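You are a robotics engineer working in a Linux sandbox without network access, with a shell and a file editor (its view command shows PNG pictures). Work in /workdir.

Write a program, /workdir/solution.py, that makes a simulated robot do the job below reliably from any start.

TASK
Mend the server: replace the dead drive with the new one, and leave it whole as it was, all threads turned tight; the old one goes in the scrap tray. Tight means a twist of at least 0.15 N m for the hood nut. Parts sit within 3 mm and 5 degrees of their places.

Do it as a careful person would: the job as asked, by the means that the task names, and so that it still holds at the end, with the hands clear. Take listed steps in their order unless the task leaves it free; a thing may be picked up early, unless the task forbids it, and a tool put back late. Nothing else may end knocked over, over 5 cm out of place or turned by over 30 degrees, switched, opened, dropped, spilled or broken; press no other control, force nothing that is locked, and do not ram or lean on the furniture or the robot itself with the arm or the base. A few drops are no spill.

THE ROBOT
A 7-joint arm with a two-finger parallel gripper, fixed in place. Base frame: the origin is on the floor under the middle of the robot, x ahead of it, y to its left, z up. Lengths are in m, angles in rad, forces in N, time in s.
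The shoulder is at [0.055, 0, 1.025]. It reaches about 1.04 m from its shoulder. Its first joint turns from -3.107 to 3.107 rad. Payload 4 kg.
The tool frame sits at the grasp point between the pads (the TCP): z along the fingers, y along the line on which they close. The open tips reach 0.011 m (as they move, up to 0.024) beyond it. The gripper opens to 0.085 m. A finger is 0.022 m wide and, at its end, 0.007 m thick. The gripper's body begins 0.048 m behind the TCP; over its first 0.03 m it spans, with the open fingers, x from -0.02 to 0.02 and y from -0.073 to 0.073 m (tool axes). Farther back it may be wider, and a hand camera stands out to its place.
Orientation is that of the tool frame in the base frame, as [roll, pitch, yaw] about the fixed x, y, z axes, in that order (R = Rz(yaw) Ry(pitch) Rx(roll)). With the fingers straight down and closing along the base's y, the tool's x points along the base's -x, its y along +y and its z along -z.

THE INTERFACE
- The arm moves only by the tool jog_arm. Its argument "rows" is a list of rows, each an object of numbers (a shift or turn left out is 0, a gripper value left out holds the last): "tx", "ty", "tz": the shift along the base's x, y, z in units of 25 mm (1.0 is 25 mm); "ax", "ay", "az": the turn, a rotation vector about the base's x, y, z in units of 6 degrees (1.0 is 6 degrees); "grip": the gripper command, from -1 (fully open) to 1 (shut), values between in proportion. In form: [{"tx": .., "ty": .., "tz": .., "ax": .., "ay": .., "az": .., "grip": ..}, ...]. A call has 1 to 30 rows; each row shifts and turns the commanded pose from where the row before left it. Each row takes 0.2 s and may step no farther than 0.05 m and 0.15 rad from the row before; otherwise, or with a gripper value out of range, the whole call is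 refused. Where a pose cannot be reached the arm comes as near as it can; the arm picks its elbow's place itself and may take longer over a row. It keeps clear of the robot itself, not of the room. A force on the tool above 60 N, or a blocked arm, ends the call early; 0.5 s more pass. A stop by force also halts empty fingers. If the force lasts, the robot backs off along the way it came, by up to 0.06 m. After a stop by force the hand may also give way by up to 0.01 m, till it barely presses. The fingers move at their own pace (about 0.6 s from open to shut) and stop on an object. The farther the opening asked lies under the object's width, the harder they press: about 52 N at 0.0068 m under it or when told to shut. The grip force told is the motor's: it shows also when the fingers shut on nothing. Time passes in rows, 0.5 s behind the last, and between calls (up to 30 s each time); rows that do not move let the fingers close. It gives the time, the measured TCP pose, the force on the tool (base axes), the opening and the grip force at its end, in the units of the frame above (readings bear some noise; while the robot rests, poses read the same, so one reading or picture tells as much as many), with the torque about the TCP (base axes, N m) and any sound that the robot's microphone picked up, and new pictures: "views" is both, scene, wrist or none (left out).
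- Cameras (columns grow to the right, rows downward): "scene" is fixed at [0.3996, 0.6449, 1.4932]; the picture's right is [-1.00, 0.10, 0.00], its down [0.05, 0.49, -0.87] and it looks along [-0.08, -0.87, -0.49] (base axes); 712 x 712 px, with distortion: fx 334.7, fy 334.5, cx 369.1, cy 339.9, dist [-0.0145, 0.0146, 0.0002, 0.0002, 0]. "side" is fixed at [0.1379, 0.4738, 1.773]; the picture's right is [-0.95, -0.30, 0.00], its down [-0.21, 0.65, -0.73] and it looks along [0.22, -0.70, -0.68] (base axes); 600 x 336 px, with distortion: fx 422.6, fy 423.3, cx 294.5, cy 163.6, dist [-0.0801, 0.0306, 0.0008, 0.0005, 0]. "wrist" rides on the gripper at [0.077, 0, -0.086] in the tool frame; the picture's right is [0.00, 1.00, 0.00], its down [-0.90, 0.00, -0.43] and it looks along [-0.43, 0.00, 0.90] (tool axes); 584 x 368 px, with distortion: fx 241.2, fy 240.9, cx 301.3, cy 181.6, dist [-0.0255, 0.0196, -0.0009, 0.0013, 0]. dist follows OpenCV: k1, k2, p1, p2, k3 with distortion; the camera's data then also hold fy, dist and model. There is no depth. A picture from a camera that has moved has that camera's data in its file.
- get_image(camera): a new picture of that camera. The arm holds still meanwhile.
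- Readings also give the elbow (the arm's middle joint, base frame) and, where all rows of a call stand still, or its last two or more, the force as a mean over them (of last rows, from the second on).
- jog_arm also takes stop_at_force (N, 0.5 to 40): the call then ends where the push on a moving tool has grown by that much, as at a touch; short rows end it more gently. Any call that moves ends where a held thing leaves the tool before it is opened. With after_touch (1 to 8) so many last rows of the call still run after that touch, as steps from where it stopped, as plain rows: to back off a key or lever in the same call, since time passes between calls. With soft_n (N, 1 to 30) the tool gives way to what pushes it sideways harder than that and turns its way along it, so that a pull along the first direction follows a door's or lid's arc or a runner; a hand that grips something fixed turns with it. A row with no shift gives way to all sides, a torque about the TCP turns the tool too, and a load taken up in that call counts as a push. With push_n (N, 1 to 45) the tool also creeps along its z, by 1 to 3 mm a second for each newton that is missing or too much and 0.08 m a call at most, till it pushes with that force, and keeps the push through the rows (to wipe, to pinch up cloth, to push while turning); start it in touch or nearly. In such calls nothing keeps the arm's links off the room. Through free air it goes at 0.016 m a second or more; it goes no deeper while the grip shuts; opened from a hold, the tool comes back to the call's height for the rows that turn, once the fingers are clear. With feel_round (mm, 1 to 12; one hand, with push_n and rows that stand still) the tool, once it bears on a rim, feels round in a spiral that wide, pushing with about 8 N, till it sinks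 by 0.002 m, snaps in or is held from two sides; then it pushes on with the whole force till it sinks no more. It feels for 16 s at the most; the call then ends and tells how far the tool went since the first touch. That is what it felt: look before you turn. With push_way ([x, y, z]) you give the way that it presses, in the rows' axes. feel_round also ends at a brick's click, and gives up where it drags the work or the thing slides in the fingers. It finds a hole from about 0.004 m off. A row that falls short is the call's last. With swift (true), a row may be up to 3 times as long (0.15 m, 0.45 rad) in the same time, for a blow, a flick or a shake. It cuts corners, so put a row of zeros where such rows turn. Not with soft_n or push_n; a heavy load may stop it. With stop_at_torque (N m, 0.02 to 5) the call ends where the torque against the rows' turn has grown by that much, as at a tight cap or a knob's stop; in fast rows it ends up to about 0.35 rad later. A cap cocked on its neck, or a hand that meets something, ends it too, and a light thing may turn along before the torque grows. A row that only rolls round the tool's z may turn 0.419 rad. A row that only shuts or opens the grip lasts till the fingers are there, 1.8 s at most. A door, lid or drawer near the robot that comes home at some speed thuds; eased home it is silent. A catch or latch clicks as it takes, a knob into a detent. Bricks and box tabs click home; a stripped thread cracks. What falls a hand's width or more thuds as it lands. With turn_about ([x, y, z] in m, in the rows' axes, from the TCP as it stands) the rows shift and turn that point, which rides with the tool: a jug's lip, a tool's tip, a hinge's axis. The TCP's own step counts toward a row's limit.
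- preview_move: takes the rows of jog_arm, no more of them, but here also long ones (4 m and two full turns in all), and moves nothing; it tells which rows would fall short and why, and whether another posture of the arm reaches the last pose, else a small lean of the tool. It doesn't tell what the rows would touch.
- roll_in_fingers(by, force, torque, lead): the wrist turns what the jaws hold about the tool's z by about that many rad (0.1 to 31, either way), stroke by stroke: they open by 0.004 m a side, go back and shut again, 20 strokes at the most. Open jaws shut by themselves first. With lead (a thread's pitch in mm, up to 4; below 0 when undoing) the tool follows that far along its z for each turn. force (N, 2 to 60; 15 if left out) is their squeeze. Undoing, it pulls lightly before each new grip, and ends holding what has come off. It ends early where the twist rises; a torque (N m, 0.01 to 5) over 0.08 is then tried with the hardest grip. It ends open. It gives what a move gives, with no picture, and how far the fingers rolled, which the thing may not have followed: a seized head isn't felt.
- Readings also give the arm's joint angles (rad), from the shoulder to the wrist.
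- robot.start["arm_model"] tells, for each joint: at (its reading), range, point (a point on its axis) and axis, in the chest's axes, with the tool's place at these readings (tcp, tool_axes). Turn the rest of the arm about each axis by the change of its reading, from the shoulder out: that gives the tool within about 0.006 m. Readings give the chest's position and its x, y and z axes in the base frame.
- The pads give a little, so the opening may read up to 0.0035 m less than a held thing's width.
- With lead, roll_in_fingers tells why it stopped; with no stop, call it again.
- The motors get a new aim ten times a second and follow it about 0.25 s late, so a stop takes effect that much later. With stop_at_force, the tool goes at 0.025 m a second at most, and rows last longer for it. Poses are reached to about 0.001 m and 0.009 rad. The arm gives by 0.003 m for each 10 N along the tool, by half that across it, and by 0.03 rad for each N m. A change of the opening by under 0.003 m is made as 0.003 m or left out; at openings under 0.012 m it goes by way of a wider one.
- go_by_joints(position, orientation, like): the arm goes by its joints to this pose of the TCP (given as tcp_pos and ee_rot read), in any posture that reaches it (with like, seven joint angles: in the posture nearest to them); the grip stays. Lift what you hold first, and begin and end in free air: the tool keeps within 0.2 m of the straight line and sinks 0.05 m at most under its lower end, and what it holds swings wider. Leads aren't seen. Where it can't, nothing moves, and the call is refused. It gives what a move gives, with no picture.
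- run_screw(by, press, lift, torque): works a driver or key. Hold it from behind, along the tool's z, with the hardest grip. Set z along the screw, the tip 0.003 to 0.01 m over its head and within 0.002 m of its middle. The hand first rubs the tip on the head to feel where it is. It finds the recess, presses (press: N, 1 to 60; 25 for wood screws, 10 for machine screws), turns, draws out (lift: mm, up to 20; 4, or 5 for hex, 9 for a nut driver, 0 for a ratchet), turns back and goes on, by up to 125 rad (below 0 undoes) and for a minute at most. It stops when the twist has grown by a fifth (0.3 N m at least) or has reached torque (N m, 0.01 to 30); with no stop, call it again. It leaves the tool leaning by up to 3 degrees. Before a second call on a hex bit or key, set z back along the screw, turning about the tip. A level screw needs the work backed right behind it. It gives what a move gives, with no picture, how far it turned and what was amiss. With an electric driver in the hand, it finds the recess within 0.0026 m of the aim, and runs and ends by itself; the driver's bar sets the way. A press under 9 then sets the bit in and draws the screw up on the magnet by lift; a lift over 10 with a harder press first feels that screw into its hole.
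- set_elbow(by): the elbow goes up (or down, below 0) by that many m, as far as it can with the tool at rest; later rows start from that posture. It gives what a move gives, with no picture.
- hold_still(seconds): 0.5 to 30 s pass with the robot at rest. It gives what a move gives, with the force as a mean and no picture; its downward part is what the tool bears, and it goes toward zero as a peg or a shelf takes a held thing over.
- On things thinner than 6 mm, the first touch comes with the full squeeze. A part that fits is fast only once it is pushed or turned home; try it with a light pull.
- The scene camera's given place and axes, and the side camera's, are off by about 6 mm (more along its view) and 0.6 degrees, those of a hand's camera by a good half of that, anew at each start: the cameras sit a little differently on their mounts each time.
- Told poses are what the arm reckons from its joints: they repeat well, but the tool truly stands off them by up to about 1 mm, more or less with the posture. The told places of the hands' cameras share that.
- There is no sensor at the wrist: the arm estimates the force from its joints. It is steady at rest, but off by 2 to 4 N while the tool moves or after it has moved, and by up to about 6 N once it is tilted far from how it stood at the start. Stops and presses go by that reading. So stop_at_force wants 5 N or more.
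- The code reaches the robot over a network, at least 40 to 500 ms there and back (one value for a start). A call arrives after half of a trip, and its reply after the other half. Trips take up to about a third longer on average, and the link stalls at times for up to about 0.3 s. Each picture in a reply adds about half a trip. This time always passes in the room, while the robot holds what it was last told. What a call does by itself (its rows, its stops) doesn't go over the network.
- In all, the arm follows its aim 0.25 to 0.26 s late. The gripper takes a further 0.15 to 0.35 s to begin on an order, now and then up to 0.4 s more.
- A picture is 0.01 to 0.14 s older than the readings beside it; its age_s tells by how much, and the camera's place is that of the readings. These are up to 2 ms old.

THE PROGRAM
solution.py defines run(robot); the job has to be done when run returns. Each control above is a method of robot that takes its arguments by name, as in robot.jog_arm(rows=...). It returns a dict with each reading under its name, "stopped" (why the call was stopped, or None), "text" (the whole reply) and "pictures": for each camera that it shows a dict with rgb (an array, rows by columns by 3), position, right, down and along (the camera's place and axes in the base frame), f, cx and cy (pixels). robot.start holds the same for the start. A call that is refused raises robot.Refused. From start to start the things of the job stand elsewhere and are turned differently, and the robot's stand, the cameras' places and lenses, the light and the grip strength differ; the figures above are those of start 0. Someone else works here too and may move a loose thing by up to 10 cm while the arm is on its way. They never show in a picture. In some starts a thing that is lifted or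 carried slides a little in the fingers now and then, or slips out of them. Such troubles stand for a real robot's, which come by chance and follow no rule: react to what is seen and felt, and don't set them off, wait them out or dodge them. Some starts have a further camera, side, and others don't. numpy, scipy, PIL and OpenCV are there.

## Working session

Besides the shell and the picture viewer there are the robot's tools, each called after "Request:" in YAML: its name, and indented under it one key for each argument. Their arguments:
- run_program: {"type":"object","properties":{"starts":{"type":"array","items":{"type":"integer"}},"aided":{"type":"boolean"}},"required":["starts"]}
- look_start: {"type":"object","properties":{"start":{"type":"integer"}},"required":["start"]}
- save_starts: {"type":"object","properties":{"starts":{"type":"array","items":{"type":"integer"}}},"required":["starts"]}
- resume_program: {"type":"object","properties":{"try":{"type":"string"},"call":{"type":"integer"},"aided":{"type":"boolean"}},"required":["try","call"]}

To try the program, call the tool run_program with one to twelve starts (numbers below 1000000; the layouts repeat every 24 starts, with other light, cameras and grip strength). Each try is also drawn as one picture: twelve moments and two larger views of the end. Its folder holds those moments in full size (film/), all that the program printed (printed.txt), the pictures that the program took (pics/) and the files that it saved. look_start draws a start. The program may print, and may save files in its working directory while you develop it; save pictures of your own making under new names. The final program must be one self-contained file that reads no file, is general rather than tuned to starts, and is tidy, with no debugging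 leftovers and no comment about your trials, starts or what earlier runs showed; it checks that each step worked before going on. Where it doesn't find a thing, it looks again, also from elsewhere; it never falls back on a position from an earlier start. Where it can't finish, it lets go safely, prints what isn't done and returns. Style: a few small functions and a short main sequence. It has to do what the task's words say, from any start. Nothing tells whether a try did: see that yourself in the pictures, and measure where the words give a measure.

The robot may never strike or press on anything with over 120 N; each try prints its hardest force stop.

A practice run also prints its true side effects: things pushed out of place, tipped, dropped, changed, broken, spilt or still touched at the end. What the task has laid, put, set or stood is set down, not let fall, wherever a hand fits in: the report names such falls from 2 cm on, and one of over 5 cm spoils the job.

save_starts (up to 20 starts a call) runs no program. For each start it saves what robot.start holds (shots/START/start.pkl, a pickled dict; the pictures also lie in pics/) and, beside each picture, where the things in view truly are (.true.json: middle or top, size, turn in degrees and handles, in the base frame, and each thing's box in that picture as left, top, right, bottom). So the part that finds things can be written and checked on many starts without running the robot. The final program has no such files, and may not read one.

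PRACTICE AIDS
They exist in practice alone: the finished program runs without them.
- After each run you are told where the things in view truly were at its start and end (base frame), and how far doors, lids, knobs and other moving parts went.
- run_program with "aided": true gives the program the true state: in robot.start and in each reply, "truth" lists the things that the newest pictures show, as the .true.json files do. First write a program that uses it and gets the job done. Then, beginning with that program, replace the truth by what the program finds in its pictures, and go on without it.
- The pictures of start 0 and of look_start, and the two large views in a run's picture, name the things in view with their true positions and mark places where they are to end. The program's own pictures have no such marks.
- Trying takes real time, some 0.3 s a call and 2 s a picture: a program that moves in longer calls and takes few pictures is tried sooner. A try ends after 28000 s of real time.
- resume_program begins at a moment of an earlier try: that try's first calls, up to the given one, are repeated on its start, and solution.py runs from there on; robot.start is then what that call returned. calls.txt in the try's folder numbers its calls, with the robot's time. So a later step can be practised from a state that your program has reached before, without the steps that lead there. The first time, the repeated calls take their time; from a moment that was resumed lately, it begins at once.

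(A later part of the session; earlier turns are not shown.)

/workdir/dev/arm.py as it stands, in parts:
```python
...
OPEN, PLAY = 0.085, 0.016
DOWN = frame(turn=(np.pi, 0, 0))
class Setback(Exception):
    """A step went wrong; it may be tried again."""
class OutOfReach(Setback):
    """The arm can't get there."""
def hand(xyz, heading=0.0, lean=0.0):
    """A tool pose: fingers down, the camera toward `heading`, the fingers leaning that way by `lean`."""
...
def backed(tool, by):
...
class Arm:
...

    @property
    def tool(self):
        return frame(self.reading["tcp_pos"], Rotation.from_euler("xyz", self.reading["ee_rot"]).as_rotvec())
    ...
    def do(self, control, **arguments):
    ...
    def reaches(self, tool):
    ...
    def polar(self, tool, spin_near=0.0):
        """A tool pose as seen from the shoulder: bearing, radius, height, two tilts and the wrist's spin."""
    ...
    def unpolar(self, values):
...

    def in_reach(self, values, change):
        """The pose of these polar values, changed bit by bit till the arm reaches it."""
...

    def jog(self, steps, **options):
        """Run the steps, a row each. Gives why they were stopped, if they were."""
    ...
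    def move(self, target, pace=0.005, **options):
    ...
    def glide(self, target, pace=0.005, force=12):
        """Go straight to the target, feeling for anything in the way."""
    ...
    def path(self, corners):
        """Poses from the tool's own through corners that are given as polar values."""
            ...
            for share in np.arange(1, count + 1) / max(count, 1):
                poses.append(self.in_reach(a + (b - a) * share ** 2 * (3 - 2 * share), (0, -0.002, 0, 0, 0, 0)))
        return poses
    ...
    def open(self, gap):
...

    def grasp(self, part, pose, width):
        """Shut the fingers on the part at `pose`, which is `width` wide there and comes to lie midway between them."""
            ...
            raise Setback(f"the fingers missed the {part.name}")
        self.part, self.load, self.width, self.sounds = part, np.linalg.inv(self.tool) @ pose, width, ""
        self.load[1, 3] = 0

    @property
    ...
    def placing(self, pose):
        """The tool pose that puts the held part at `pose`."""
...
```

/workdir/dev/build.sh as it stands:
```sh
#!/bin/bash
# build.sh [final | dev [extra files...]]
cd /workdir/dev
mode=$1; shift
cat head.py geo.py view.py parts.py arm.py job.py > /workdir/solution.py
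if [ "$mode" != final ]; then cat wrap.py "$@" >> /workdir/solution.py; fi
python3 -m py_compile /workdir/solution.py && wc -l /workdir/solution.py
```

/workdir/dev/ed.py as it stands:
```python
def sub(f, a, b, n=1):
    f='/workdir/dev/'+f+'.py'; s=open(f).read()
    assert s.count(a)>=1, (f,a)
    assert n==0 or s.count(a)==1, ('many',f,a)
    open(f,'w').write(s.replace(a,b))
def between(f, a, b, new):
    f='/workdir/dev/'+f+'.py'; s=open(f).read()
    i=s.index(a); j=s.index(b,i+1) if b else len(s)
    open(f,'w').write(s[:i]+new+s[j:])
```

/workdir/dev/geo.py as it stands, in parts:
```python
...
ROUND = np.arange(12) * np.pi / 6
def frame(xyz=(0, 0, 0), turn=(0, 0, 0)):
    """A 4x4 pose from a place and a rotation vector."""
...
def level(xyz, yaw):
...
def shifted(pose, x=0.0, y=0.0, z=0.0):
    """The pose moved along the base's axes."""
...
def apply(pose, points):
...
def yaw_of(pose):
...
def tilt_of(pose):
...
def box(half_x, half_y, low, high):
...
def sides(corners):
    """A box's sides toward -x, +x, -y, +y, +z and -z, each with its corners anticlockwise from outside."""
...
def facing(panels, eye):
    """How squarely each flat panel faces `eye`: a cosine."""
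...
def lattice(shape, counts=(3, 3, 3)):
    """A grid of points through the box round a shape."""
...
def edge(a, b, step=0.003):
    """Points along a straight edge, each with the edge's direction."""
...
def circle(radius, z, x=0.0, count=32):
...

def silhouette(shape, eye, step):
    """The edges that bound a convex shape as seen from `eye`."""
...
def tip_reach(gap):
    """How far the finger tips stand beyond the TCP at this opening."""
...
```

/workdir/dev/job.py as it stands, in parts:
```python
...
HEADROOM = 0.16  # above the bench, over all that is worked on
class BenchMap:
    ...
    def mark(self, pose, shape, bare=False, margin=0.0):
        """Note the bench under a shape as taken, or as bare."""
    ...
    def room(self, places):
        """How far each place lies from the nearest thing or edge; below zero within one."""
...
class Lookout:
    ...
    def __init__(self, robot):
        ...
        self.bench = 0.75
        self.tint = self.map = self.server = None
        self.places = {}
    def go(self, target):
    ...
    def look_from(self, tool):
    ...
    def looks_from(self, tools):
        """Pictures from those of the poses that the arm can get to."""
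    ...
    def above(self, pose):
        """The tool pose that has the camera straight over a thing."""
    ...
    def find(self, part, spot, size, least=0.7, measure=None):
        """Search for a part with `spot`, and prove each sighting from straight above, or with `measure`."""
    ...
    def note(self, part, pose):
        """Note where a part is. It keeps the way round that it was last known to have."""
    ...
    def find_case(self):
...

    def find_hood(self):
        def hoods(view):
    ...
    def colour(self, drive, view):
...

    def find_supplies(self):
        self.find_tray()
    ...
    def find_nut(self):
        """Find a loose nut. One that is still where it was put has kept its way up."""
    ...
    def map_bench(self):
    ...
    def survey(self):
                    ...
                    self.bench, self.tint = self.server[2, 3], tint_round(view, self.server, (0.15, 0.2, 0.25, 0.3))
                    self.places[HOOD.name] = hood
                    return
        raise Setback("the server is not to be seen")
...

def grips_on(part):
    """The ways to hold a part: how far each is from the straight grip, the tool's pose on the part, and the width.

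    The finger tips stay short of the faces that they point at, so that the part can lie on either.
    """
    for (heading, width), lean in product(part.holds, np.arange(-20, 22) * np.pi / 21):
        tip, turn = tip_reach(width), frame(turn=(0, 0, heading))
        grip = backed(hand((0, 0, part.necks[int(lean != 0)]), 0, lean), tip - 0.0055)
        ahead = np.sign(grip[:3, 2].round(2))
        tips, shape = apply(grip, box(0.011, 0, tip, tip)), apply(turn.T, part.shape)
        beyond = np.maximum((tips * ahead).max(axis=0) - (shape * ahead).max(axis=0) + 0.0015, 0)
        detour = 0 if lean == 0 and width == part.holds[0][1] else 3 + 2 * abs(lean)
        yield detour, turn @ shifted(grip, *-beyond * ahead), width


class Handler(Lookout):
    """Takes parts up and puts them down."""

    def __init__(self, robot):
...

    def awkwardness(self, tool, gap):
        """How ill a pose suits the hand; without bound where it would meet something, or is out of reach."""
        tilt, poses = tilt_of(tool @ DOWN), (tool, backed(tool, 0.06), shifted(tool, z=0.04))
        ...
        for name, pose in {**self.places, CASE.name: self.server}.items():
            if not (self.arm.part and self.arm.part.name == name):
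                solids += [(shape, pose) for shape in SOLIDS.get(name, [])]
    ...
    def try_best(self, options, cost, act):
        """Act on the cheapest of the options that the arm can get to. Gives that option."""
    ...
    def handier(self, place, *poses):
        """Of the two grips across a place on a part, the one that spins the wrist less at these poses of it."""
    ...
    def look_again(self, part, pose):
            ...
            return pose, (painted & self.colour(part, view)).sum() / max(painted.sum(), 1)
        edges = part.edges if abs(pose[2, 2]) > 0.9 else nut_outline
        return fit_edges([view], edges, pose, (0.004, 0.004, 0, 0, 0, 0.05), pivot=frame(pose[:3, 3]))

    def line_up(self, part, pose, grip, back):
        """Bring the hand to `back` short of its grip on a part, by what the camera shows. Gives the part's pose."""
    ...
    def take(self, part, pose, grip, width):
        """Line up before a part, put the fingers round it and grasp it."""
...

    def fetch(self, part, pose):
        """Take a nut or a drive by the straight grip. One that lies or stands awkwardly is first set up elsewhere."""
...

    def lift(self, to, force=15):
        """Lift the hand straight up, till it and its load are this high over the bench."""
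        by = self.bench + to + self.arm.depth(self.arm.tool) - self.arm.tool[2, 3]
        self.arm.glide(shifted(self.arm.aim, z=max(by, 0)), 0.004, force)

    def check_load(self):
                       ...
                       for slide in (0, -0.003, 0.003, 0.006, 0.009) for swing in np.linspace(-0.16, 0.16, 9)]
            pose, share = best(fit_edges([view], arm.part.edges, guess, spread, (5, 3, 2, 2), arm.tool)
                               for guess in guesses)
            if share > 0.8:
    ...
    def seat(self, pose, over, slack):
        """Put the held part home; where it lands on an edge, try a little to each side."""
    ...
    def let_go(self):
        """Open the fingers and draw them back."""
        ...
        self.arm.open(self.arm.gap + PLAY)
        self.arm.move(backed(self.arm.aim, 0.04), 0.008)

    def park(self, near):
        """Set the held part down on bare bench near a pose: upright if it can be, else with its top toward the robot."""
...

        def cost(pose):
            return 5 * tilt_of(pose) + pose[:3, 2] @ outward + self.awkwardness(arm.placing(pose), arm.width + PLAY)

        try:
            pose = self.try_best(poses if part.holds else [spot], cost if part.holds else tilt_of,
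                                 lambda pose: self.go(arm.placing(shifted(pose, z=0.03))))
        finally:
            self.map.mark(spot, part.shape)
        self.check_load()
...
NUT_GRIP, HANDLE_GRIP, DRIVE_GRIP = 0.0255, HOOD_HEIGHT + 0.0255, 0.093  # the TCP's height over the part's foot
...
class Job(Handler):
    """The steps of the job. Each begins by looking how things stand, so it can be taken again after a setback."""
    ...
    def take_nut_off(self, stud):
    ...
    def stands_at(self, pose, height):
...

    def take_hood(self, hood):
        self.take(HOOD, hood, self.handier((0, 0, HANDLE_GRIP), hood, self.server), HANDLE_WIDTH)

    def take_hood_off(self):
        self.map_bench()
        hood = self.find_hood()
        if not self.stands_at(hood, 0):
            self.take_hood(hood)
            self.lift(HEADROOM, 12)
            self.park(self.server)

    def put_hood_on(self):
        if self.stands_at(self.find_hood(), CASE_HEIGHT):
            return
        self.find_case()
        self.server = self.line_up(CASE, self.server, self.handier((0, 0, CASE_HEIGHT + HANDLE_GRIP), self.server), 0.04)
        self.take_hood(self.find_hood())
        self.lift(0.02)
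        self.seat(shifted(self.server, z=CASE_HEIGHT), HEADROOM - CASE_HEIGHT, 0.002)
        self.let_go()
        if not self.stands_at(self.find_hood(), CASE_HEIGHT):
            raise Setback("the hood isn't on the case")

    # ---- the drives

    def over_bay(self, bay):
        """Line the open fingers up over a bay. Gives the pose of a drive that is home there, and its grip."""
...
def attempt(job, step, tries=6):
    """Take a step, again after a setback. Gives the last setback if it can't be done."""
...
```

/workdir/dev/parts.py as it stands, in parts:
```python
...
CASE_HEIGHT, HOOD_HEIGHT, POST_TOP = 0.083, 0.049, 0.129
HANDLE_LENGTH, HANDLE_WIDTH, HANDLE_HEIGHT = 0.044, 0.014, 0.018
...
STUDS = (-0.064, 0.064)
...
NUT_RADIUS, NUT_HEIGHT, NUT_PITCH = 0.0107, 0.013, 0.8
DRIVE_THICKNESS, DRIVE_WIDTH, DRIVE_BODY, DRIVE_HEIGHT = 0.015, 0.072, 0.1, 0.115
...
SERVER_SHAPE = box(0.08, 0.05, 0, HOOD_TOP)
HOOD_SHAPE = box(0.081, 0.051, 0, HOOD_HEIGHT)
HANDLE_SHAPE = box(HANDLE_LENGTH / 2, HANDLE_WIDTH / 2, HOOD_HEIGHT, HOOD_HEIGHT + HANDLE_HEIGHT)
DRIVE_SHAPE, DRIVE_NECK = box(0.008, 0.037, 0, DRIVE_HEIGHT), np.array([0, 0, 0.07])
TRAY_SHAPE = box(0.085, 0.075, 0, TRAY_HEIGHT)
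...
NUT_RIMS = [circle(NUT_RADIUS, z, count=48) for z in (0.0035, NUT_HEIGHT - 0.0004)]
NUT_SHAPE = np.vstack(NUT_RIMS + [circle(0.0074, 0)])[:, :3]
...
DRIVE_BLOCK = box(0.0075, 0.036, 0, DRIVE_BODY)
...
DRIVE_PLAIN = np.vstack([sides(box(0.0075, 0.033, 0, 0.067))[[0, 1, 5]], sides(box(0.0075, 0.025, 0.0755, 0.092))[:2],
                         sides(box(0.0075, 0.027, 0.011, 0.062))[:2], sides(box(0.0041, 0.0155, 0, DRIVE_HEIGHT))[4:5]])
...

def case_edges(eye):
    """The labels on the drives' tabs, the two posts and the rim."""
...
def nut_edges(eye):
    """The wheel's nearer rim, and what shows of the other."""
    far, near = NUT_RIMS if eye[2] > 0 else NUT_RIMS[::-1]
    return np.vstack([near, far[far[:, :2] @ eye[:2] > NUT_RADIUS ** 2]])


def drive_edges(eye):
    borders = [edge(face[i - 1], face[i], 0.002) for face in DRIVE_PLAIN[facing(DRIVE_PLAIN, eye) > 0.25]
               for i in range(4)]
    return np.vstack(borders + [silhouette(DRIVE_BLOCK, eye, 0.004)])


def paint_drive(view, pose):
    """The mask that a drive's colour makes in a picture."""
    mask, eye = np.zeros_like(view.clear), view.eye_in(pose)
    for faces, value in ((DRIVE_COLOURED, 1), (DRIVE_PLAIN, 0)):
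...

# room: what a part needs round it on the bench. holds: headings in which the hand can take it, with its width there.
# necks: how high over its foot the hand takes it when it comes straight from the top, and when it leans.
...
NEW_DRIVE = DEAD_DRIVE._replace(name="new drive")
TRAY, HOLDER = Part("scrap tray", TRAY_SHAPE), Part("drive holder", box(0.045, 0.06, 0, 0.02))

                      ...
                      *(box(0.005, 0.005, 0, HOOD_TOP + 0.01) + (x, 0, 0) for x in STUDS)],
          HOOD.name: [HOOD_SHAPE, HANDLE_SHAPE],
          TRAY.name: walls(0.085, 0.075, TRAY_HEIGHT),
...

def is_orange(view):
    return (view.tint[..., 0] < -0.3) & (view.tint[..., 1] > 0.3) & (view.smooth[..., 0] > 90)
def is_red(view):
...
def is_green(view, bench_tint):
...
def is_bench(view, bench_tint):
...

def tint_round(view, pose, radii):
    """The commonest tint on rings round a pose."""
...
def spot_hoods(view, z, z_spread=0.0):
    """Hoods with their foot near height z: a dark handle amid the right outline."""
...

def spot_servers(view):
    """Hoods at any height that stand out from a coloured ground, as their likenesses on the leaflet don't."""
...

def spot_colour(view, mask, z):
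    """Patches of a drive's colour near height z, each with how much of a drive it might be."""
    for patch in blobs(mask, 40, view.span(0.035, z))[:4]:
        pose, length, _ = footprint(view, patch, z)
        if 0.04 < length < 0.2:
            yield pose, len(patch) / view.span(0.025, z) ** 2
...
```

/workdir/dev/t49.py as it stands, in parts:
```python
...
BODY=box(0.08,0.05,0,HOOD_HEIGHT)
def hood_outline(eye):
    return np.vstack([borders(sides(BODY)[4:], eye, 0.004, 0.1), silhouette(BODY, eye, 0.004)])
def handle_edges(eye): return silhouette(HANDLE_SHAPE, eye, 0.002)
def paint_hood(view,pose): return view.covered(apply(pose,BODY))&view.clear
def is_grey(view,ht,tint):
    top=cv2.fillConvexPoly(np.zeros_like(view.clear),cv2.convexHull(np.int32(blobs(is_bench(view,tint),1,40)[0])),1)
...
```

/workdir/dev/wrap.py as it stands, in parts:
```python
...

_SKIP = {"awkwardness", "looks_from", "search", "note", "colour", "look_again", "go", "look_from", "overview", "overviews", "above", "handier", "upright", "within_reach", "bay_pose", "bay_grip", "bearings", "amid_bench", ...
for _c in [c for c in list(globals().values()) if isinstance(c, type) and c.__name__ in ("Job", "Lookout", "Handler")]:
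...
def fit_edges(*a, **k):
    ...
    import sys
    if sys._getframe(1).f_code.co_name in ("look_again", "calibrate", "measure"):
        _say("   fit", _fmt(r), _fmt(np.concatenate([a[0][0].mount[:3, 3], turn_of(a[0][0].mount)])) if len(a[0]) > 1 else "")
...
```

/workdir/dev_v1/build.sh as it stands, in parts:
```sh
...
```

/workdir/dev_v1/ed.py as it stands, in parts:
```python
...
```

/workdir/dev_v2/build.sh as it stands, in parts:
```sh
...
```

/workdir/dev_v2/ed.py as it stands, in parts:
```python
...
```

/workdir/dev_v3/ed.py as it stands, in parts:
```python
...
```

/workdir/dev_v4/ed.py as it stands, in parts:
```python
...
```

View /workdir/pics/a.jpg

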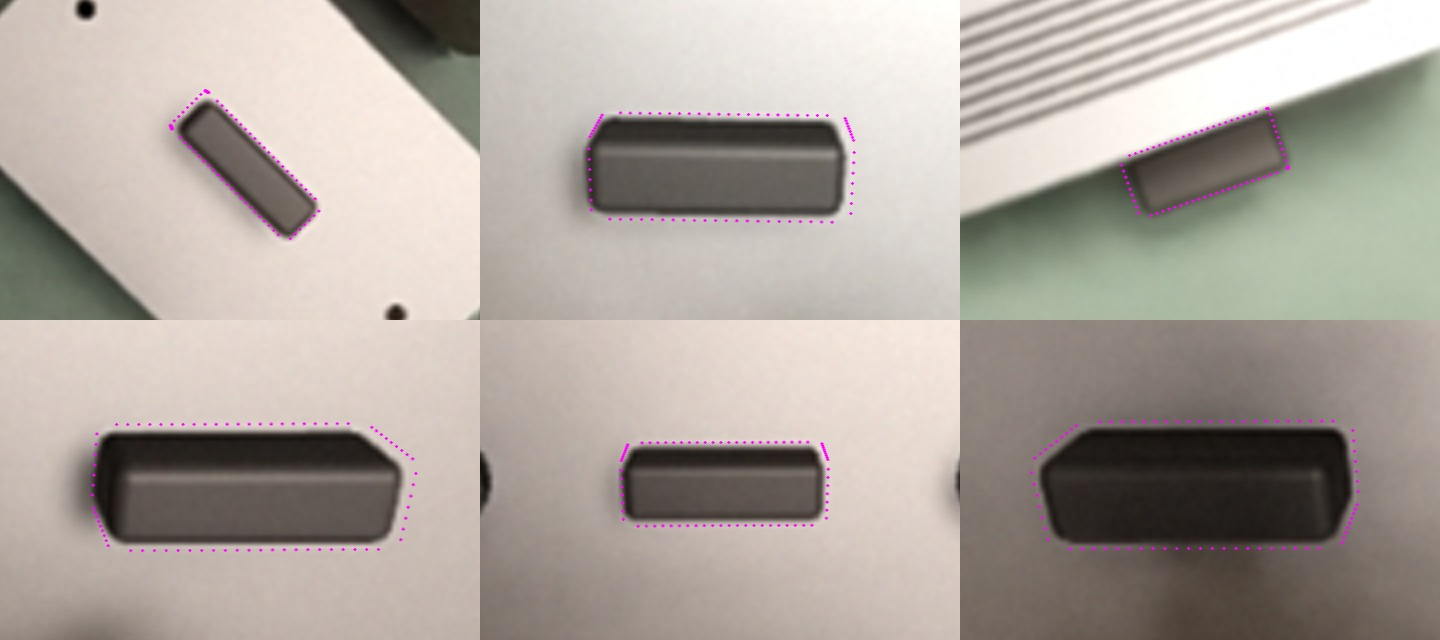

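```bash
cd /workdir; python3 - <<'E'
import sys; sys.path.insert(0,'dev')
from ed import *
# ---- geometry
sub('geo','''def silhouette(shape, eye, step):''','''def borders(panels, eye, step):
    """The edges of those flat panels that face `eye`."""
    return [edge(panel[i - 1], panel[i], step) for panel in panels[facing(panels, eye) > 0.25] for i in range(4)]


def silhouette(shape, eye, step):''')
# ---- parts
sub('parts','HOOD_SHAPE = box(0.081, 0.051, 0, HOOD_HEIGHT)\n','HOOD_BOX, HOOD_WALL = box(0.08, 0.05, 0, HOOD_HEIGHT), 0.002\n')
sub('parts','DRIVE_SHAPE, DRIVE_NECK =','HOOD_SHAPE = np.vstack([HOOD_BOX, HANDLE_SHAPE])\nDRIVE_SHAPE, DRIVE_NECK =')
sub('parts','''def case_edges(eye):''','''def hood_outline(eye):
    return np.vstack(borders(sides(HOOD_BOX)[4:], eye, 0.004) + [silhouette(HOOD_BOX, eye, 0.004)])


def case_edges(eye):''')
between('parts','def drive_edges','def paint_drive','''def drive_edges(eye):
    return np.vstack(borders(DRIVE_PLAIN, eye, 0.002) + [silhouette(DRIVE_BLOCK, eye, 0.004)])


def paint_hood(view, pose):
    return view.covered(apply(pose, HOOD_BOX)) & view.clear


''')
between('parts','# room: what a part needs','TRAY, HOLDER = Part','''# A place where the fingers, closing along the y of `site`, can take a piece of a part. They may lean by `lean` at most.
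# necks: how far up the site's z they take it when they come straight down that axis, and when they lean.
Hold = namedtuple("Hold", "site piece width necks lean")
QUARTERS = [frame(turn=(0, 0, turn)) for turn in ROUND[::3]]
NUT_HOLDS = [Hold(frame(turn=(0, 0, turn)), NUT_SHAPE, 2 * NUT_RADIUS, (0.0067, 0.0067), 4) for turn in ROUND]
DRIVE_HOLDS = [Hold(site, DRIVE_SHAPE, width, (0.083, 0.064), 4)
               for site, width in zip(QUARTERS, [DRIVE_WIDTH, DRIVE_THICKNESS] * 2)]
HOOD_HOLDS = [Hold(site, HANDLE_SHAPE, width, (0.056, 0.056), 1)
              for site, width in zip(QUARTERS, [HANDLE_WIDTH, HANDLE_LENGTH] * 2)]
HOOD_HOLDS += [Hold(frame((end, 0, 0), (np.pi, 0, 0)) @ site, HOOD_BOX, HOOD_WALL, (-0.01, -0.01), 0.9)
               for end in (-0.079, 0.079) for site in QUARTERS[1::2]]

# edges: those that show best when a part stands upright; outline: when it doesn't. room: its margin on the bench.
Part = namedtuple("Part", "name shape edges outline room holds", defaults=[None] * 4)
SERVER = Part("server", SERVER_SHAPE, server_edges, server_edges, 0.012)
CASE = Part("open case", SERVER_SHAPE, case_edges)
HOOD = Part("hood", HOOD_SHAPE, hood_edges, hood_outline, 0.03, HOOD_HOLDS)
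NUT = Part("nut", NUT_SHAPE, nut_edges, nut_outline, 0.035, NUT_HOLDS)
DEAD_DRIVE = Part("dead drive", DRIVE_SHAPE, drive_edges, drive_edges, 0.04, DRIVE_HOLDS)
NEW_DRIVE = DEAD_DRIVE._replace(name="new drive")
''')
sub('parts','HOOD.name: [HOOD_SHAPE, HANDLE_SHAPE],','HOOD.name: [HOOD_BOX, HANDLE_SHAPE],')
sub('parts','''def is_orange(view):''','''def edges_at(part, pose):
    return part.edges if tilt_of(pose) < 0.12 else part.outline


def is_orange(view):''')
sub('parts','''def tint_round(view, pose, radii):''','''def is_metal(view, metal_tint):
    grey = np.linalg.norm(cv2.blur(view.tint, (3, 3)) - metal_tint, axis=2) < 0.07
    bright = view.grey > 0.45 * np.median(view.grey)
    return ndimage.binary_opening(ndimage.binary_fill_holes(grey & bright & (view.clear > 0)), np.ones((9, 9)))


def crop_to_bench(view, bench_tint):
    """Leave out of a picture what is seen against the floor."""
    for patch in blobs(is_bench(view, bench_tint), 1, 40)[:1]:
        view.clear &= cv2.fillConvexPoly(np.zeros_like(view.clear), cv2.convexHull(np.int32(patch)), 1)
    return view


def tint_round(view, pose, radii):''')
sub('parts','''def spot_servers(view):''','''def handle_shade(views, hood):
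    """How bright a hood's handle is against what shows beside it. A hidden one counts as just dark enough."""
    def grey(places):
        points = apply(hood, [(x, 0, HOOD_HEIGHT + 0.7 * HANDLE_HEIGHT) for x in places])
        return np.median(np.concatenate([view.read(view.grey, points) for view in views]))

    return 0.78 if hood[2, 2] < -0.5 else grey((-0.012, 0, 0.012)) / grey((-0.045, -0.035, 0.035, 0.045))


def fit_fallen_hood(views, rough):
    """Fit a hood's box, which may be rolled against `rough`; then tell its top by the dark handle."""
    def rolled(pose, angle):
        return pose @ frame((0, 0, HOOD_HEIGHT / 2), (angle, 0, 0)) @ frame((0, 0, -HOOD_HEIGHT / 2))

    hood, share = best(fit_edges(views, hood_outline, rolled(rough, angle), [0.01] * 3 + [0.15] * 3, (16, 12, 8, 5, 3, 2))
                       for angle in np.linspace(-0.6, 0.6, 7))
    return min(hood, rolled(hood, np.pi), key=lambda pose: handle_shade(views, pose)), share


def spot_servers(view):''')
sub('parts','''    """Patches of a drive's colour near height z, each with how much of a drive it might be."""''','''    """Patches of a part's colour near height z, each with how much of the part it might be."""''')
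sub('parts','if 0.04 < length < 0.2:','if 0.04 < length < 0.3:')
# ---- arm
between('arm','    def grasp(','    @property\n    def held','''    def grasp(self, part, grip, width):
        """Shut the fingers on a part that is `width` wide there. `grip` is the tool's pose on the part."""
        self.do("jog_arm", rows=[{"grip": 1.0}])
        self.do("hold_still", seconds=0.5)
        if abs(self.gap - width) > 0.004:
            self.open(max(width, self.gap) + PLAY)
            raise Setback(f"the fingers missed the {part.name}")
        self.part, self.load, self.width, self.sounds = part, np.linalg.inv(grip), width, ""

''')
E
grep -n "grasp(" dev/*.py | grep -v "^dev/[tx]" | cut -c1-160
```

```text
dev/arm.py:201:    def grasp(self, part, grip, width):
dev/job.py:332:        self.arm.grasp(part, pose, width)
dev/job.py:536:                self.arm.grasp(NUT, self.arm.tool @ np.linalg.inv(hand((0, 0, NUT_GRIP))) @ way_up, 2 * NUT_RADIUS)
dev/job.py:670:            self.arm.grasp(DEAD_DRIVE, drive, DRIVE_WIDTH)
dev/wrap.py:33:def _counting_grasp(self, part, pose, width):
dev/wrap.py:34:    _grasp(self, part, pose, width)
```

```bash
cd /workdir; python3 - <<'E'
import sys; sys.path.insert(0,'dev')
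from ed import *
sub('arm','''    def grasp(self, part, grip, width):
        """Shut the fingers on a part that is `width` wide there. `grip` is the tool's pose on the part."""''','''    def grasp(self, part, pose, width, aside=0.0):
        """Shut the fingers on the part at `pose`. It is `width` wide there; its middle comes to lie `aside` of them."""''')
sub('arm','''part, np.linalg.inv(grip), width, ""
''','''part, np.linalg.inv(self.tool) @ pose, width, ""
        self.load[1, 3] = aside
''')
sub('wrap','''def _counting_grasp(self, part, pose, width):
    _grasp(self, part, pose, width)''','''def _counting_grasp(self, part, *a):
    _grasp(self, part, *a)''')
sub('parts','''    """The wheel's nearer rim, and what shows of the other."""
    far, near = NUT_RIMS if eye[2] > 0 else NUT_RIMS[::-1]
    return np.vstack([near, far[far[:, :2] @ eye[:2] > NUT_RADIUS ** 2]])''','''    """The wheel's upper rim, and what shows of the lower."""
    lower, upper = NUT_RIMS
    return np.vstack([upper, lower[lower[:, :2] @ eye[:2] > NUT_RADIUS ** 2]])''')
sub('job','        self.arm.grasp(part, pose, width)\n','        self.arm.grasp(part, pose, width, np.linalg.inv(grip)[1, 3])\n')
sub('job','self.tint = self.map = self.server = None','self.tint = self.metal = self.map = self.server = None')
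sub('job','''                    self.places[HOOD.name] = hood
''','''                    self.metal = tint_round(view, shifted(hood, z=HOOD_HEIGHT), (0.035,))
                    self.places[HOOD.name] = hood
''')
between('job','    def find_hood(self):','    def find_supplies','''    def colour(self, part, view):
        if part is HOOD:
            return is_metal(crop_to_bench(view, self.tint), self.metal)
        return is_red(view) if part is DEAD_DRIVE else is_green(view, self.tint)

    def find_by_colour(self, part, paint, middle, fit, least):
        """Find a part by its colour, and how it stands or lies by several pictures. `fit` refines that pose."""
        def patches(view):
            return spot_colour(view, self.colour(part, view), self.bench + 0.06)

        def measure(rough):
            stands = [self.above(rough) @ frame((x, y, 0)) for x, y in ((0, 0), (0, -0.07), (-0.08, 0), (0, 0.07))]
            views = [self.look_from(stands[0]), *self.looks_from(stands[1:])]
            around = np.vstack([circle(0.11, z)[:, :3] for z in (0, HEADROOM)]) + (*rough[:2, 3], self.bench)
            masks = [self.colour(part, view) & view.clear & view.covered(around) for view in views]
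            return fit(views, *match_masks(views, masks, paint, middle))

        return self.find(part, patches, 0.1, least, measure)

    def find_drive(self, drive):
        return self.note(drive, self.find_by_colour(drive, paint_drive, DRIVE_NECK, fit_drive, 0.5))

    def find_hood(self):
        def upright(view):
            return chain(spot_hoods(view, self.bench), spot_hoods(view, self.bench + CASE_HEIGHT))

        with suppress(Setback):
            return self.note(HOOD, self.find(HOOD, upright, 0.13))
        return self.note(HOOD, self.find_by_colour(HOOD, paint_hood, HOOD_BOX.mean(axis=0), fit_fallen_hood, 0.7))

''')
sub('parts','''def fit_fallen_hood(views, rough):''','''def fit_drive(views, rough, overlap):
    drive, _ = fit_edges(views, drive_edges, rough, [0.003] * 3 + [0.05] * 3, (4, 3, 2, 2))
    upright = level(apply(drive, DRIVE_NECK) - DRIVE_NECK, yaw_of(drive))
    return upright if tilt_of(drive) < 0.1 else drive, overlap


def fit_fallen_hood(views, rough, overlap):''')
sub('parts','''key=lambda pose: handle_shade(views, pose)), share''','''key=lambda pose: handle_shade(views, pose)), share * (overlap > 0.6)''')
between('job','def grips_on(part):','class Handler','''def grips_on(part):
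    """The ways to hold a part: how far each is from the straight grip, the tool's pose on the part, and the width.

    The finger tips stay short of the faces that they point at, so that the part can lie on either.
    """
    for hold, lean in product(part.holds, np.arange(-20, 22) * np.pi / 21):
        if abs(lean) < hold.lean:
            tip = tip_reach(hold.width)
            grip = backed(hand((0, 0, hold.necks[int(lean != 0)]), 0, lean), tip - 0.0055)
            ahead = np.sign(grip[:3, 2].round(2))
            tips, piece = apply(grip, box(0.011, 0, tip, tip)), apply(np.linalg.inv(hold.site), hold.piece)
            beyond = np.maximum((tips * ahead).max(axis=0) - (piece * ahead).max(axis=0) + 0.0015, 0)
            grip = hold.site @ shifted(grip, *-beyond * ahead)
            straight = lean == 0 and hold.width == part.holds[0].width
            yield 0 if straight else 3 + 2 * tilt_of(grip @ DOWN), grip, hold.width


''')
sub('job','''    def awkwardness(self, tool, gap):
        """How ill a pose suits the hand; without bound where it would meet something, or is out of reach."""''','''    def awkwardness(self, tool, gap, part=None):
        """How ill a pose suits the hand; without bound out of reach, or where it would meet anything but `part`."""''')
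sub('job','''            if not (self.arm.part and self.arm.part.name == name):''','''            if part is None or name != part.name:''')
sub('job','''        edges = part.edges if abs(pose[2, 2]) > 0.9 else nut_outline
        return fit_edges([view], edges, pose,''','''        return fit_edges([view], edges_at(part, pose), pose,''')
between('job','    def fetch(self','    def lift(self','''    def locate(self, part):
        return self.find_nut() if part is NUT else self.find_hood() if part is HOOD else self.find_drive(part)

    def fetch(self, part, pose):
        """Take a part by the straight grip. One that lies or stands awkwardly is first set up elsewhere."""
        def cost(way):
            detour, grip, width = way
            return detour + self.awkwardness(pose @ grip, min(width + PLAY, OPEN), part)

        for _ in range(5):
            detour, _, _ = self.try_best(list(grips_on(part)), cost, lambda way: self.take(part, pose, *way[1:]))
            if not detour:
                return
            self.lift(HEADROOM)
            self.park(pose)
            pose = self.locate(part)
        raise Setback(f"the {part.name} can't be set upright")

''')
sub('job','''            pose, share = best(fit_edges([view], arm.part.edges, guess, spread, (5, 3, 2, 2), arm.tool)
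                               for guess in guesses)''','''            edges = edges_at(arm.part, arm.held)
            pose, share = best(fit_edges([view], edges, guess, spread, (5, 3, 2, 2), arm.tool) for guess in guesses)''')
sub('job','self.arm.move(backed(self.arm.aim, 0.04), 0.008)','self.arm.move(backed(self.arm.aim, 0.05), 0.008)')
between('job','        def cost(pose):\n            return 5 * tilt_of','        finally:\n            self.map.mark(spot','''        def cost(pose):
            cramped = max(part.room - self.map.room(apply(pose, lattice(part.shape, (5, 5, 2)))).min(), 0)
            return (5 * tilt_of(pose) + pose[:3, 2] @ outward + 20 * cramped
                    + self.awkwardness(arm.placing(pose), arm.width + PLAY, part))

        try:
            pose = self.try_best(poses, cost, lambda pose: self.go(arm.placing(shifted(pose, z=0.03))))
''')
between('job','    def take_hood(self','    # ---- the drives','''    def take_hood_off(self):
        self.map_bench()
        hood = self.find_hood()
        if not self.stands_at(hood, 0):
            self.fetch(HOOD, hood)
            self.lift(HEADROOM, 12)
            self.park(self.server)

    def put_hood_on(self):
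        if self.stands_at(self.find_hood(), CASE_HEIGHT):
            return
        self.take_hood_off()
        self.find_case()
        self.server = self.line_up(CASE, self.server, self.handier((0, 0, CASE_HEIGHT + HANDLE_GRIP), self.server), 0.04)
        hood = self.find_hood()
        self.take(HOOD, hood, self.handier((0, 0, HANDLE_GRIP), hood, self.server), HANDLE_WIDTH)
        self.lift(0.02)
        self.seat(shifted(self.server, z=CASE_HEIGHT), HEADROOM - CASE_HEIGHT, 0.002)
        self.let_go()
        if not self.stands_at(self.find_hood(), CASE_HEIGHT):
            raise Setback("the hood isn't on the case")

''')
E
dev/build.sh dev; python3 dev/lint.py; grep -n "lift(" dev/job.py | cut -c1-100
```

```text
1790 /workdir/solution.py
undefined set()
unused set()
attr? set()
long [541, 920, 1229, 1247, 1416, 1450, 1471, 1472] 1594
355:            self.lift(HEADROOM)
360:    def lift(self, to, force=15):
437:                    self.lift(HEADROOM)
442:        self.lift(HEADROOM)
550:                return self.lift(HEADROOM, 8)
578:            self.lift(0.02)
606:            self.lift(HEADROOM, 12)
617:        self.lift(0.02)
691:        self.lift(HEADROOM)
703:            self.lift(0.04)
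```

```bash
cd /workdir; python3 - <<'E'
import sys; sys.path.insert(0,'dev')
from ed import *
sub('job','''        self.arm.glide(shifted(self.arm.aim, z=max(by, 0)), 0.004, force)''','''        self.arm.glide(self.arm.drawn_in(self.arm.polar(shifted(self.arm.aim, z=max(by, 0)))), 0.004, force)''')
between('arm','    def in_reach(','    def jog(','''    def drawn_in(self, values, change=(0, -0.002, 0, 0, 0, 0)):
        """The pose of these polar values, changed bit by bit till the arm reaches it."""
        for count in range(100):
            tool = self.unpolar(values + count * np.array(change))
            if self.reaches(tool):
                return tool
        raise OutOfReach("a place is too far off")

    def leaned(self, tool):
        return self.drawn_in(self.polar(tool), (0, -0.0005, 0, 0, -0.01, 0))

''')
sub('arm','poses.append(self.in_reach(a + (b - a) * share ** 2 * (3 - 2 * share), (0, -0.002, 0, 0, 0, 0)))','poses.append(self.drawn_in(a + (b - a) * share ** 2 * (3 - 2 * share)))')
sub('wrap','"turn_nut"}','"turn_nut", "locate"}')
sub('wrap','("look_again", "calibrate", "measure")','("look_again", "calibrate", "fit_drive")')
E
cat > dev/x_hood.py <<'E'


def MAIN(robot):
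    job = Job(robot)
    k = int(abs(robot.start["tcp_pos"][0]) * 1e4 + abs(robot.start["tcp_pos"][1]) * 1e4)
    SLIPS[("hood", 1)] = np.random.default_rng(k).uniform(0.055, 0.17)
    for step in (job.survey, job.feel_bench, job.calibrate, job.find_supplies, job.bring_server_near,
                 lambda: job.take_nut_off(STUDS[0]), lambda: job.take_nut_off(STUDS[1]), job.take_hood_off):
        if attempt(job, step, 4):
            return print("failure")
    print(_STATE["truth"].get("server hood"))
E
dev/build.sh dev x_hood.py; python3 dev/lint.py | head -3
cat > dev/t51.py <<'E'
from t48 import *
import types
src=''.join(open(f'/workdir/dev/{n}.py').read() for n in ('arm','job')); exec(src)
for run,ks in (('026_24',0),('026_26',0),('026_33',0),('026_34',0),('026_44',0),('026_47',0),('026_28',1),('026_41',1),('026_32',0)):
    S,tint,ht,ims,t=setup(run); ns=ims[-6:-3] if ks else ims[-3:]; c=np.array(t['centre'])
    up=max((s for n in ims[-9:] for z in (0.74,0.823) for p,s in spot_hoods(recview(run,n),z) if np.linalg.norm(p[:2,3]-c[:2])<0.08),default=0)
    V=[recview(run,n) for n in ns]; G=[is_metal(crop_to_bench(v,tint),ht) for v in V]
    rough=min((p for p,s in spot_colour(V[1],G[1],0.8)),key=lambda r:np.linalg.norm(r[:2,3]-c[:2]))
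    around=np.vstack([circle(0.11,z)[:,:3] for z in (0,0.16)])+(*rough[:2,3],0.74)
    p0,ov=match_masks(V,[g&v.clear&v.covered(around) for v,g in zip(V,G)],paint_hood,HOOD_BOX.mean(axis=0))
    p,sh=fit_fallen_hood(V,p0,ov)
    print(run,'upright share %.2f rough %.3f ov %.2f sh %.2f'%(up,np.linalg.norm(rough[:2,3]-c[:2]),ov,sh),'err',(apply(p,(0,0,0.0335))-c).round(3),'tilt %.0f/%.0f'%(np.degrees(tilt_of(p)),t['tilt']),round(handle_shade(V,p),2))
print(len(list(grips_on(HOOD))),[g[:3,3].round(4) for d,g,w in grips_on(HOOD) if d==0])
E
cd dev; python3 t51.py
```

```text
1801 /workdir/solution.py
undefined set()
unused set()
attr? set()
026_24 upright share 0.38 rough 0.034 ov 0.85 sh 0.87 err [ 0.001 -0.001  0.002] tilt 157/157 0.78
026_26 upright share 0.20 rough 0.008 ov 0.91 sh 0.94 err [ 0.001  0.001 -0.003] tilt 158/157 0.78
026_33 upright share 0.21 rough 0.016 ov 0.91 sh 0.54 err [-0.002  0.009 -0.003] tilt 155/180 0.78
026_34 upright share 0.24 rough 0.051 ov 0.76 sh 0.73 err [ 0.001 -0.001 -0.003] tilt 178/180 0.78
026_44 upright share 0.15 rough 0.015 ov 0.77 sh 0.82 err [-0.     0.    -0.003] tilt 155/157 0.78
026_47 upright share 0.47 rough 0.059 ov 0.69 sh 0.85 err [ 0.021 -0.012  0.006] tilt 82/90 0.61
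026_28 upright share 0.59 rough 0.209 ov 0.41 sh 0.00 err [-0.215  0.055 -0.183] tilt 127/14 0.78
026_41 upright share 0.59 rough 0.016 ov 0.78 sh 0.80 err [ 0.     0.    -0.001] tilt 34/34 0.67
026_32 upright share 1.00 rough 0.026 ov 0.80 sh 0.91 err [-0.001  0.     0.   ] tilt 0/0 0.46
104 [array([0.    , 0.    , 0.0745]), array([-0.    , -0.    ,  0.0745])]
```

```bash
cd /workdir; python3 - <<'E'
import sys; sys.path.insert(0,'dev')
from ed import *
sub('parts','def spot_colour(view, mask, z):','def spot_colour(view, mask, z, gap):')
sub('parts','''each with how much of the part it might be."""
    for patch in blobs(mask, 40, view.span(0.035, z))[:4]:''','''in pieces up to `gap` apart, with how much of the part each is."""
    for patch in blobs(mask, 40, view.span(gap, z))[:5]:''')
sub('job','self.colour(part, view), self.bench + 0.06)','self.colour(part, view), self.bench + 0.06, 0 if part is HOOD else 0.035)')
E
cd dev; sed -i 's/G\[1\],0.8))/G[1],0.8,0))/' t51.py; cat >> t51.py <<'E'
T=[]
for run in ('026_47','026_33'):
    S,tint,ht,ims,t=setup(run); ns=ims[-3:]; c=np.array(t['centre'])
    V=[recview(run,n) for n in ns]; G=[is_metal(crop_to_bench(v,tint),ht) for v in V]
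    rough=min((p for p,s in spot_colour(V[1],G[1],0.8,0)),key=lambda r:np.linalg.norm(r[:2,3]-c[:2]))
    around=np.vstack([circle(0.11,z)[:,:3] for z in (0,0.16)])+(*rough[:2,3],0.74)
    p0,ov=match_masks(V,[g&v.clear&v.covered(around) for v,g in zip(V,G)],paint_hood,HOOD_BOX.mean(axis=0))
    p,sh=fit_fallen_hood(V,p0,ov)
    for v in V:
        x,y=v.project(c[None])[0].astype(int); x=np.clip(x,115,460); y=np.clip(y,80,280)
        T.append(draw(v,np.vstack([hood_outline(v.eye_in(p)),silhouette(HANDLE_SHAPE,v.eye_in(p),0.003)]),p,2,True,(x-115,y-80,x+115,y+80)))
grid(T,3)
E
rm -f ../pics/a.jpg; python3 t51.py | grep -E "_28|_47|_34"
```

```text
026_34 upright share 0.24 rough 0.002 ov 0.77 sh 0.73 err [ 0.001 -0.001 -0.003] tilt 178/180 0.78
026_47 upright share 0.47 rough 0.017 ov 0.80 sh 0.84 err [ 0.021 -0.012  0.006] tilt 82/90 0.61
026_28 upright share 0.59 rough 0.003 ov 0.79 sh 1.00 err [0.001 0.    0.001] tilt 14/14 0.48
```

View /workdir/pics/a.jpg

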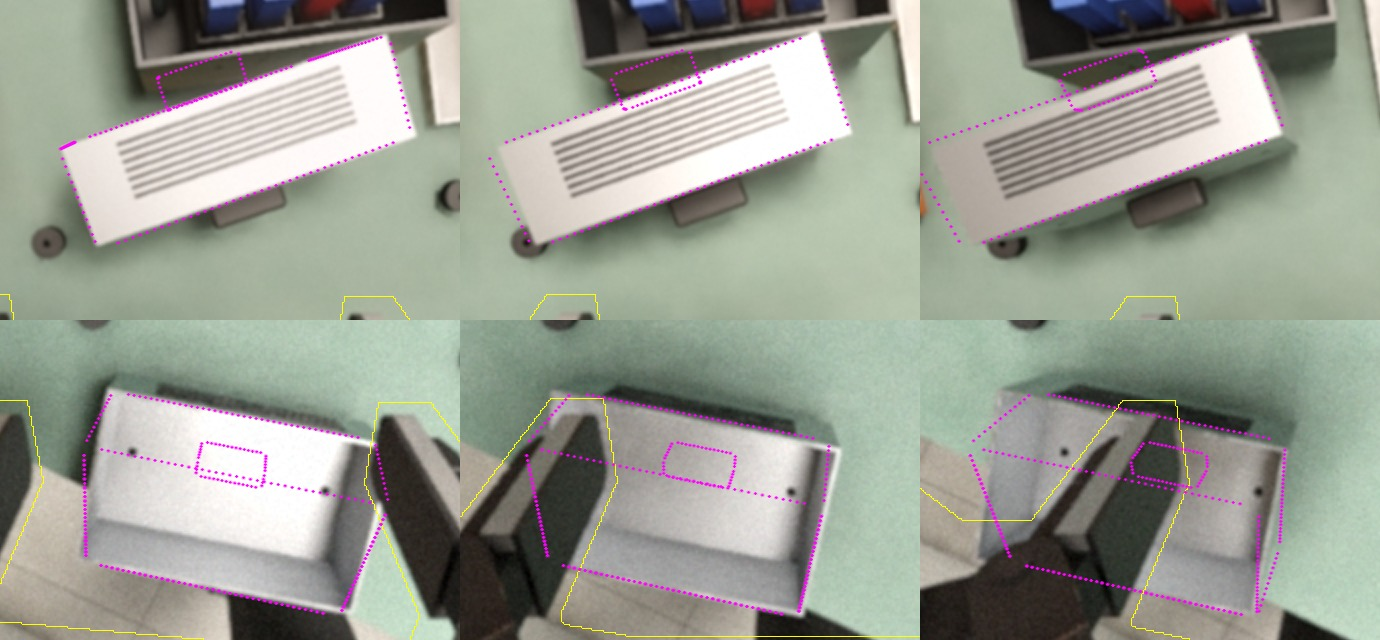

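```bash
cd /workdir; python3 - <<'E'
import sys; sys.path.insert(0,'dev')
from ed import *
sub('geo','''def borders(panels, eye, step):
    """The edges of those flat panels that face `eye`."""
    return [edge(panel[i - 1], panel[i], step) for panel in panels[facing(panels, eye) > 0.25] for i in range(4)]''','''def borders(panels, step):
    return [edge(panel[i - 1], panel[i], step) for panel in panels for i in range(4)]''')
sub('parts','borders(DRIVE_PLAIN, eye, 0.002) + [silhouette(DRIVE_BLOCK, eye, 0.004)])','borders(DRIVE_PLAIN[facing(DRIVE_PLAIN, eye) > 0.25], 0.002) + [silhouette(DRIVE_BLOCK, eye, 0.004)])')
between('parts','def hood_outline','def case_edges','''def hood_faces(eye):
    """The hood's faces that are turned most toward `eye`. Those seen at a slant only mirror the bench."""
    cosines = facing(sides(HOOD_BOX), eye)
    return sides(HOOD_BOX)[cosines >= min(0.5, cosines.max())]


def hood_outline(eye):
    return np.vstack(borders(hood_faces(eye), 0.004))


''')
sub('parts','view.covered(apply(pose, HOOD_BOX)) & view.clear','view.covered(apply(pose, np.vstack(hood_faces(view.eye_in(pose))))) & view.clear')
sub('parts','grey((-0.012, 0, 0.012)) / grey((-0.045, -0.035, 0.035, 0.045))','grey((-0.012, 0, 0.012)) / min(grey((-0.045, -0.035)), grey((0.035, 0.045)))')
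E
cd dev; rm -f ../pics/a.jpg; python3 t51.py | grep 026
```

```text
026_24 upright share 0.38 rough 0.034 ov 0.86 sh 0.90 err [ 0.001 -0.001  0.002] tilt 157/157 0.78
026_26 upright share 0.20 rough 0.008 ov 0.92 sh 0.92 err [ 0.     0.001 -0.003] tilt 159/157 0.78
026_33 upright share 0.21 rough 0.016 ov 0.95 sh 0.90 err [ 0.     0.004 -0.005] tilt 176/180 0.78
026_34 upright share 0.24 rough 0.002 ov 0.82 sh 0.78 err [ 0.001 -0.001 -0.002] tilt 178/180 0.78
026_44 upright share 0.15 rough 0.058 ov 0.74 sh 0.77 err [-0.     0.    -0.003] tilt 155/157 0.78
026_47 upright share 0.47 rough 0.017 ov 0.79 sh 0.89 err [ 0.016 -0.012  0.002] tilt 87/90 0.96
026_28 upright share 0.59 rough 0.003 ov 0.79 sh 1.00 err [0.001 0.    0.001] tilt 14/14 0.54
026_41 upright share 0.59 rough 0.004 ov 0.78 sh 0.58 err [ 0.001 -0.003  0.01 ] tilt 34/34 0.66
026_32 upright share 1.00 rough 0.002 ov 0.81 sh 1.00 err [-0.001  0.    -0.   ] tilt 0/0 0.48
```

```bash
cd /workdir; python3 - <<'E'
import sys; sys.path.insert(0,'dev')
from ed import *
between('parts','def handle_shade','def fit_drive','''def handle_contrast(views, hood):
    """How a hood's handle stands out from what shows at both its ends. A hidden one is given the benefit of doubt."""
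    def colour(*places):
        points = apply(hood, [(x, 0, HOOD_HEIGHT + 0.7 * HANDLE_HEIGHT) for x in places])
        logs = np.log(np.median(np.vstack([view.read(view.smooth, points) for view in views]), axis=0) + 8)
        return 4 * logs - 3.4 * logs.mean()

    if hood[2, 2] < -0.5:
        return 0.25
    return min(np.linalg.norm(colour(-0.012, 0, 0.012) - colour(end * 0.032, end * 0.04)) for end in (-1, 1))


''')
between('parts','    hood, share = best(fit_edges(views, hood_outline','def spot_servers','''    def fitted(guess):
        for reaches in ((16, 12, 8), (8, 5, 3, 2)):
            guess, share = fit_edges(views, hood_outline, guess, [0.01] * 3 + [0.15] * 3, reaches)
        return guess, share if overlap > 0.6 else 0

    hood, share = best(fitted(rolled(rough, angle)) for angle in np.linspace(-0.6, 0.6, 7))
    return max(hood, rolled(hood, np.pi), key=lambda pose: handle_contrast(views, pose)), share


''')
E
cd dev; sed -i 's/round(handle_shade(V,p),2)/[round(handle_contrast(V,q),2) for q in (p,p@frame((0,0,HOOD_HEIGHT),(np.pi,0,0)))]/' t51.py; python3 t51.py | grep 026 | sed 's/np.float[0-9]*//g'
```

```text
026_24 upright share 0.38 rough 0.034 ov 0.86 sh 0.75 err [ 0.001 -0.001 -0.   ] tilt 160/157 [0.25, (0.0)]
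026_26 upright share 0.20 rough 0.008 ov 0.92 sh 0.90 err [ 0.001  0.001 -0.003] tilt 161/157 [0.25, (0.06)]
026_33 upright share 0.21 rough 0.016 ov 0.95 sh 0.91 err [ 0.     0.004 -0.005] tilt 176/180 [0.25, (0.01)]
026_34 upright share 0.24 rough 0.002 ov 0.82 sh 0.78 err [ 0.001 -0.001 -0.002] tilt 178/180 [0.25, (0.03)]
026_44 upright share 0.15 rough 0.058 ov 0.74 sh 0.77 err [-0.     0.    -0.003] tilt 155/157 [0.25, (0.01)]
026_47 upright share 0.47 rough 0.017 ov 0.79 sh 0.90 err [ 0.001 -0.002  0.001] tilt 93/90 [(0.46), (0.33)]
026_28 upright share 0.59 rough 0.003 ov 0.79 sh 1.00 err [0.001 0.    0.001] tilt 14/14 [(0.63), 0.25]
026_41 upright share 0.59 rough 0.004 ov 0.78 sh 0.46 err [ 0.001 -0.003  0.009] tilt 35/34 [(0.25), 0.25]
026_32 upright share 1.00 rough 0.002 ov 0.81 sh 1.00 err [-0.001  0.     0.   ] tilt 0/0 [(0.75), 0.25]
```

```bash
cd /workdir/dev; sed -i "s/for run in ('026_47','026_33'):/for run in ('026_41','026_34'):/; s/ns=ims\[-3:\]; c=np/ns=ims[-6:-3] if '41' in run else ims[-3:]; c=np/; s/x=np.clip(x,115,460); y=np.clip(y,80,280)/x=np.clip(x,170,410); y=np.clip(y,120,248)/; s/p,2,True,(x-115,y-80,x+115,y+80)/p,1,True,(x-170,y-120,x+170,y+120)/" t51.py; rm -f ../pics/a.jpg; python3 t51.py >/dev/null
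```

```text
(no output)
```

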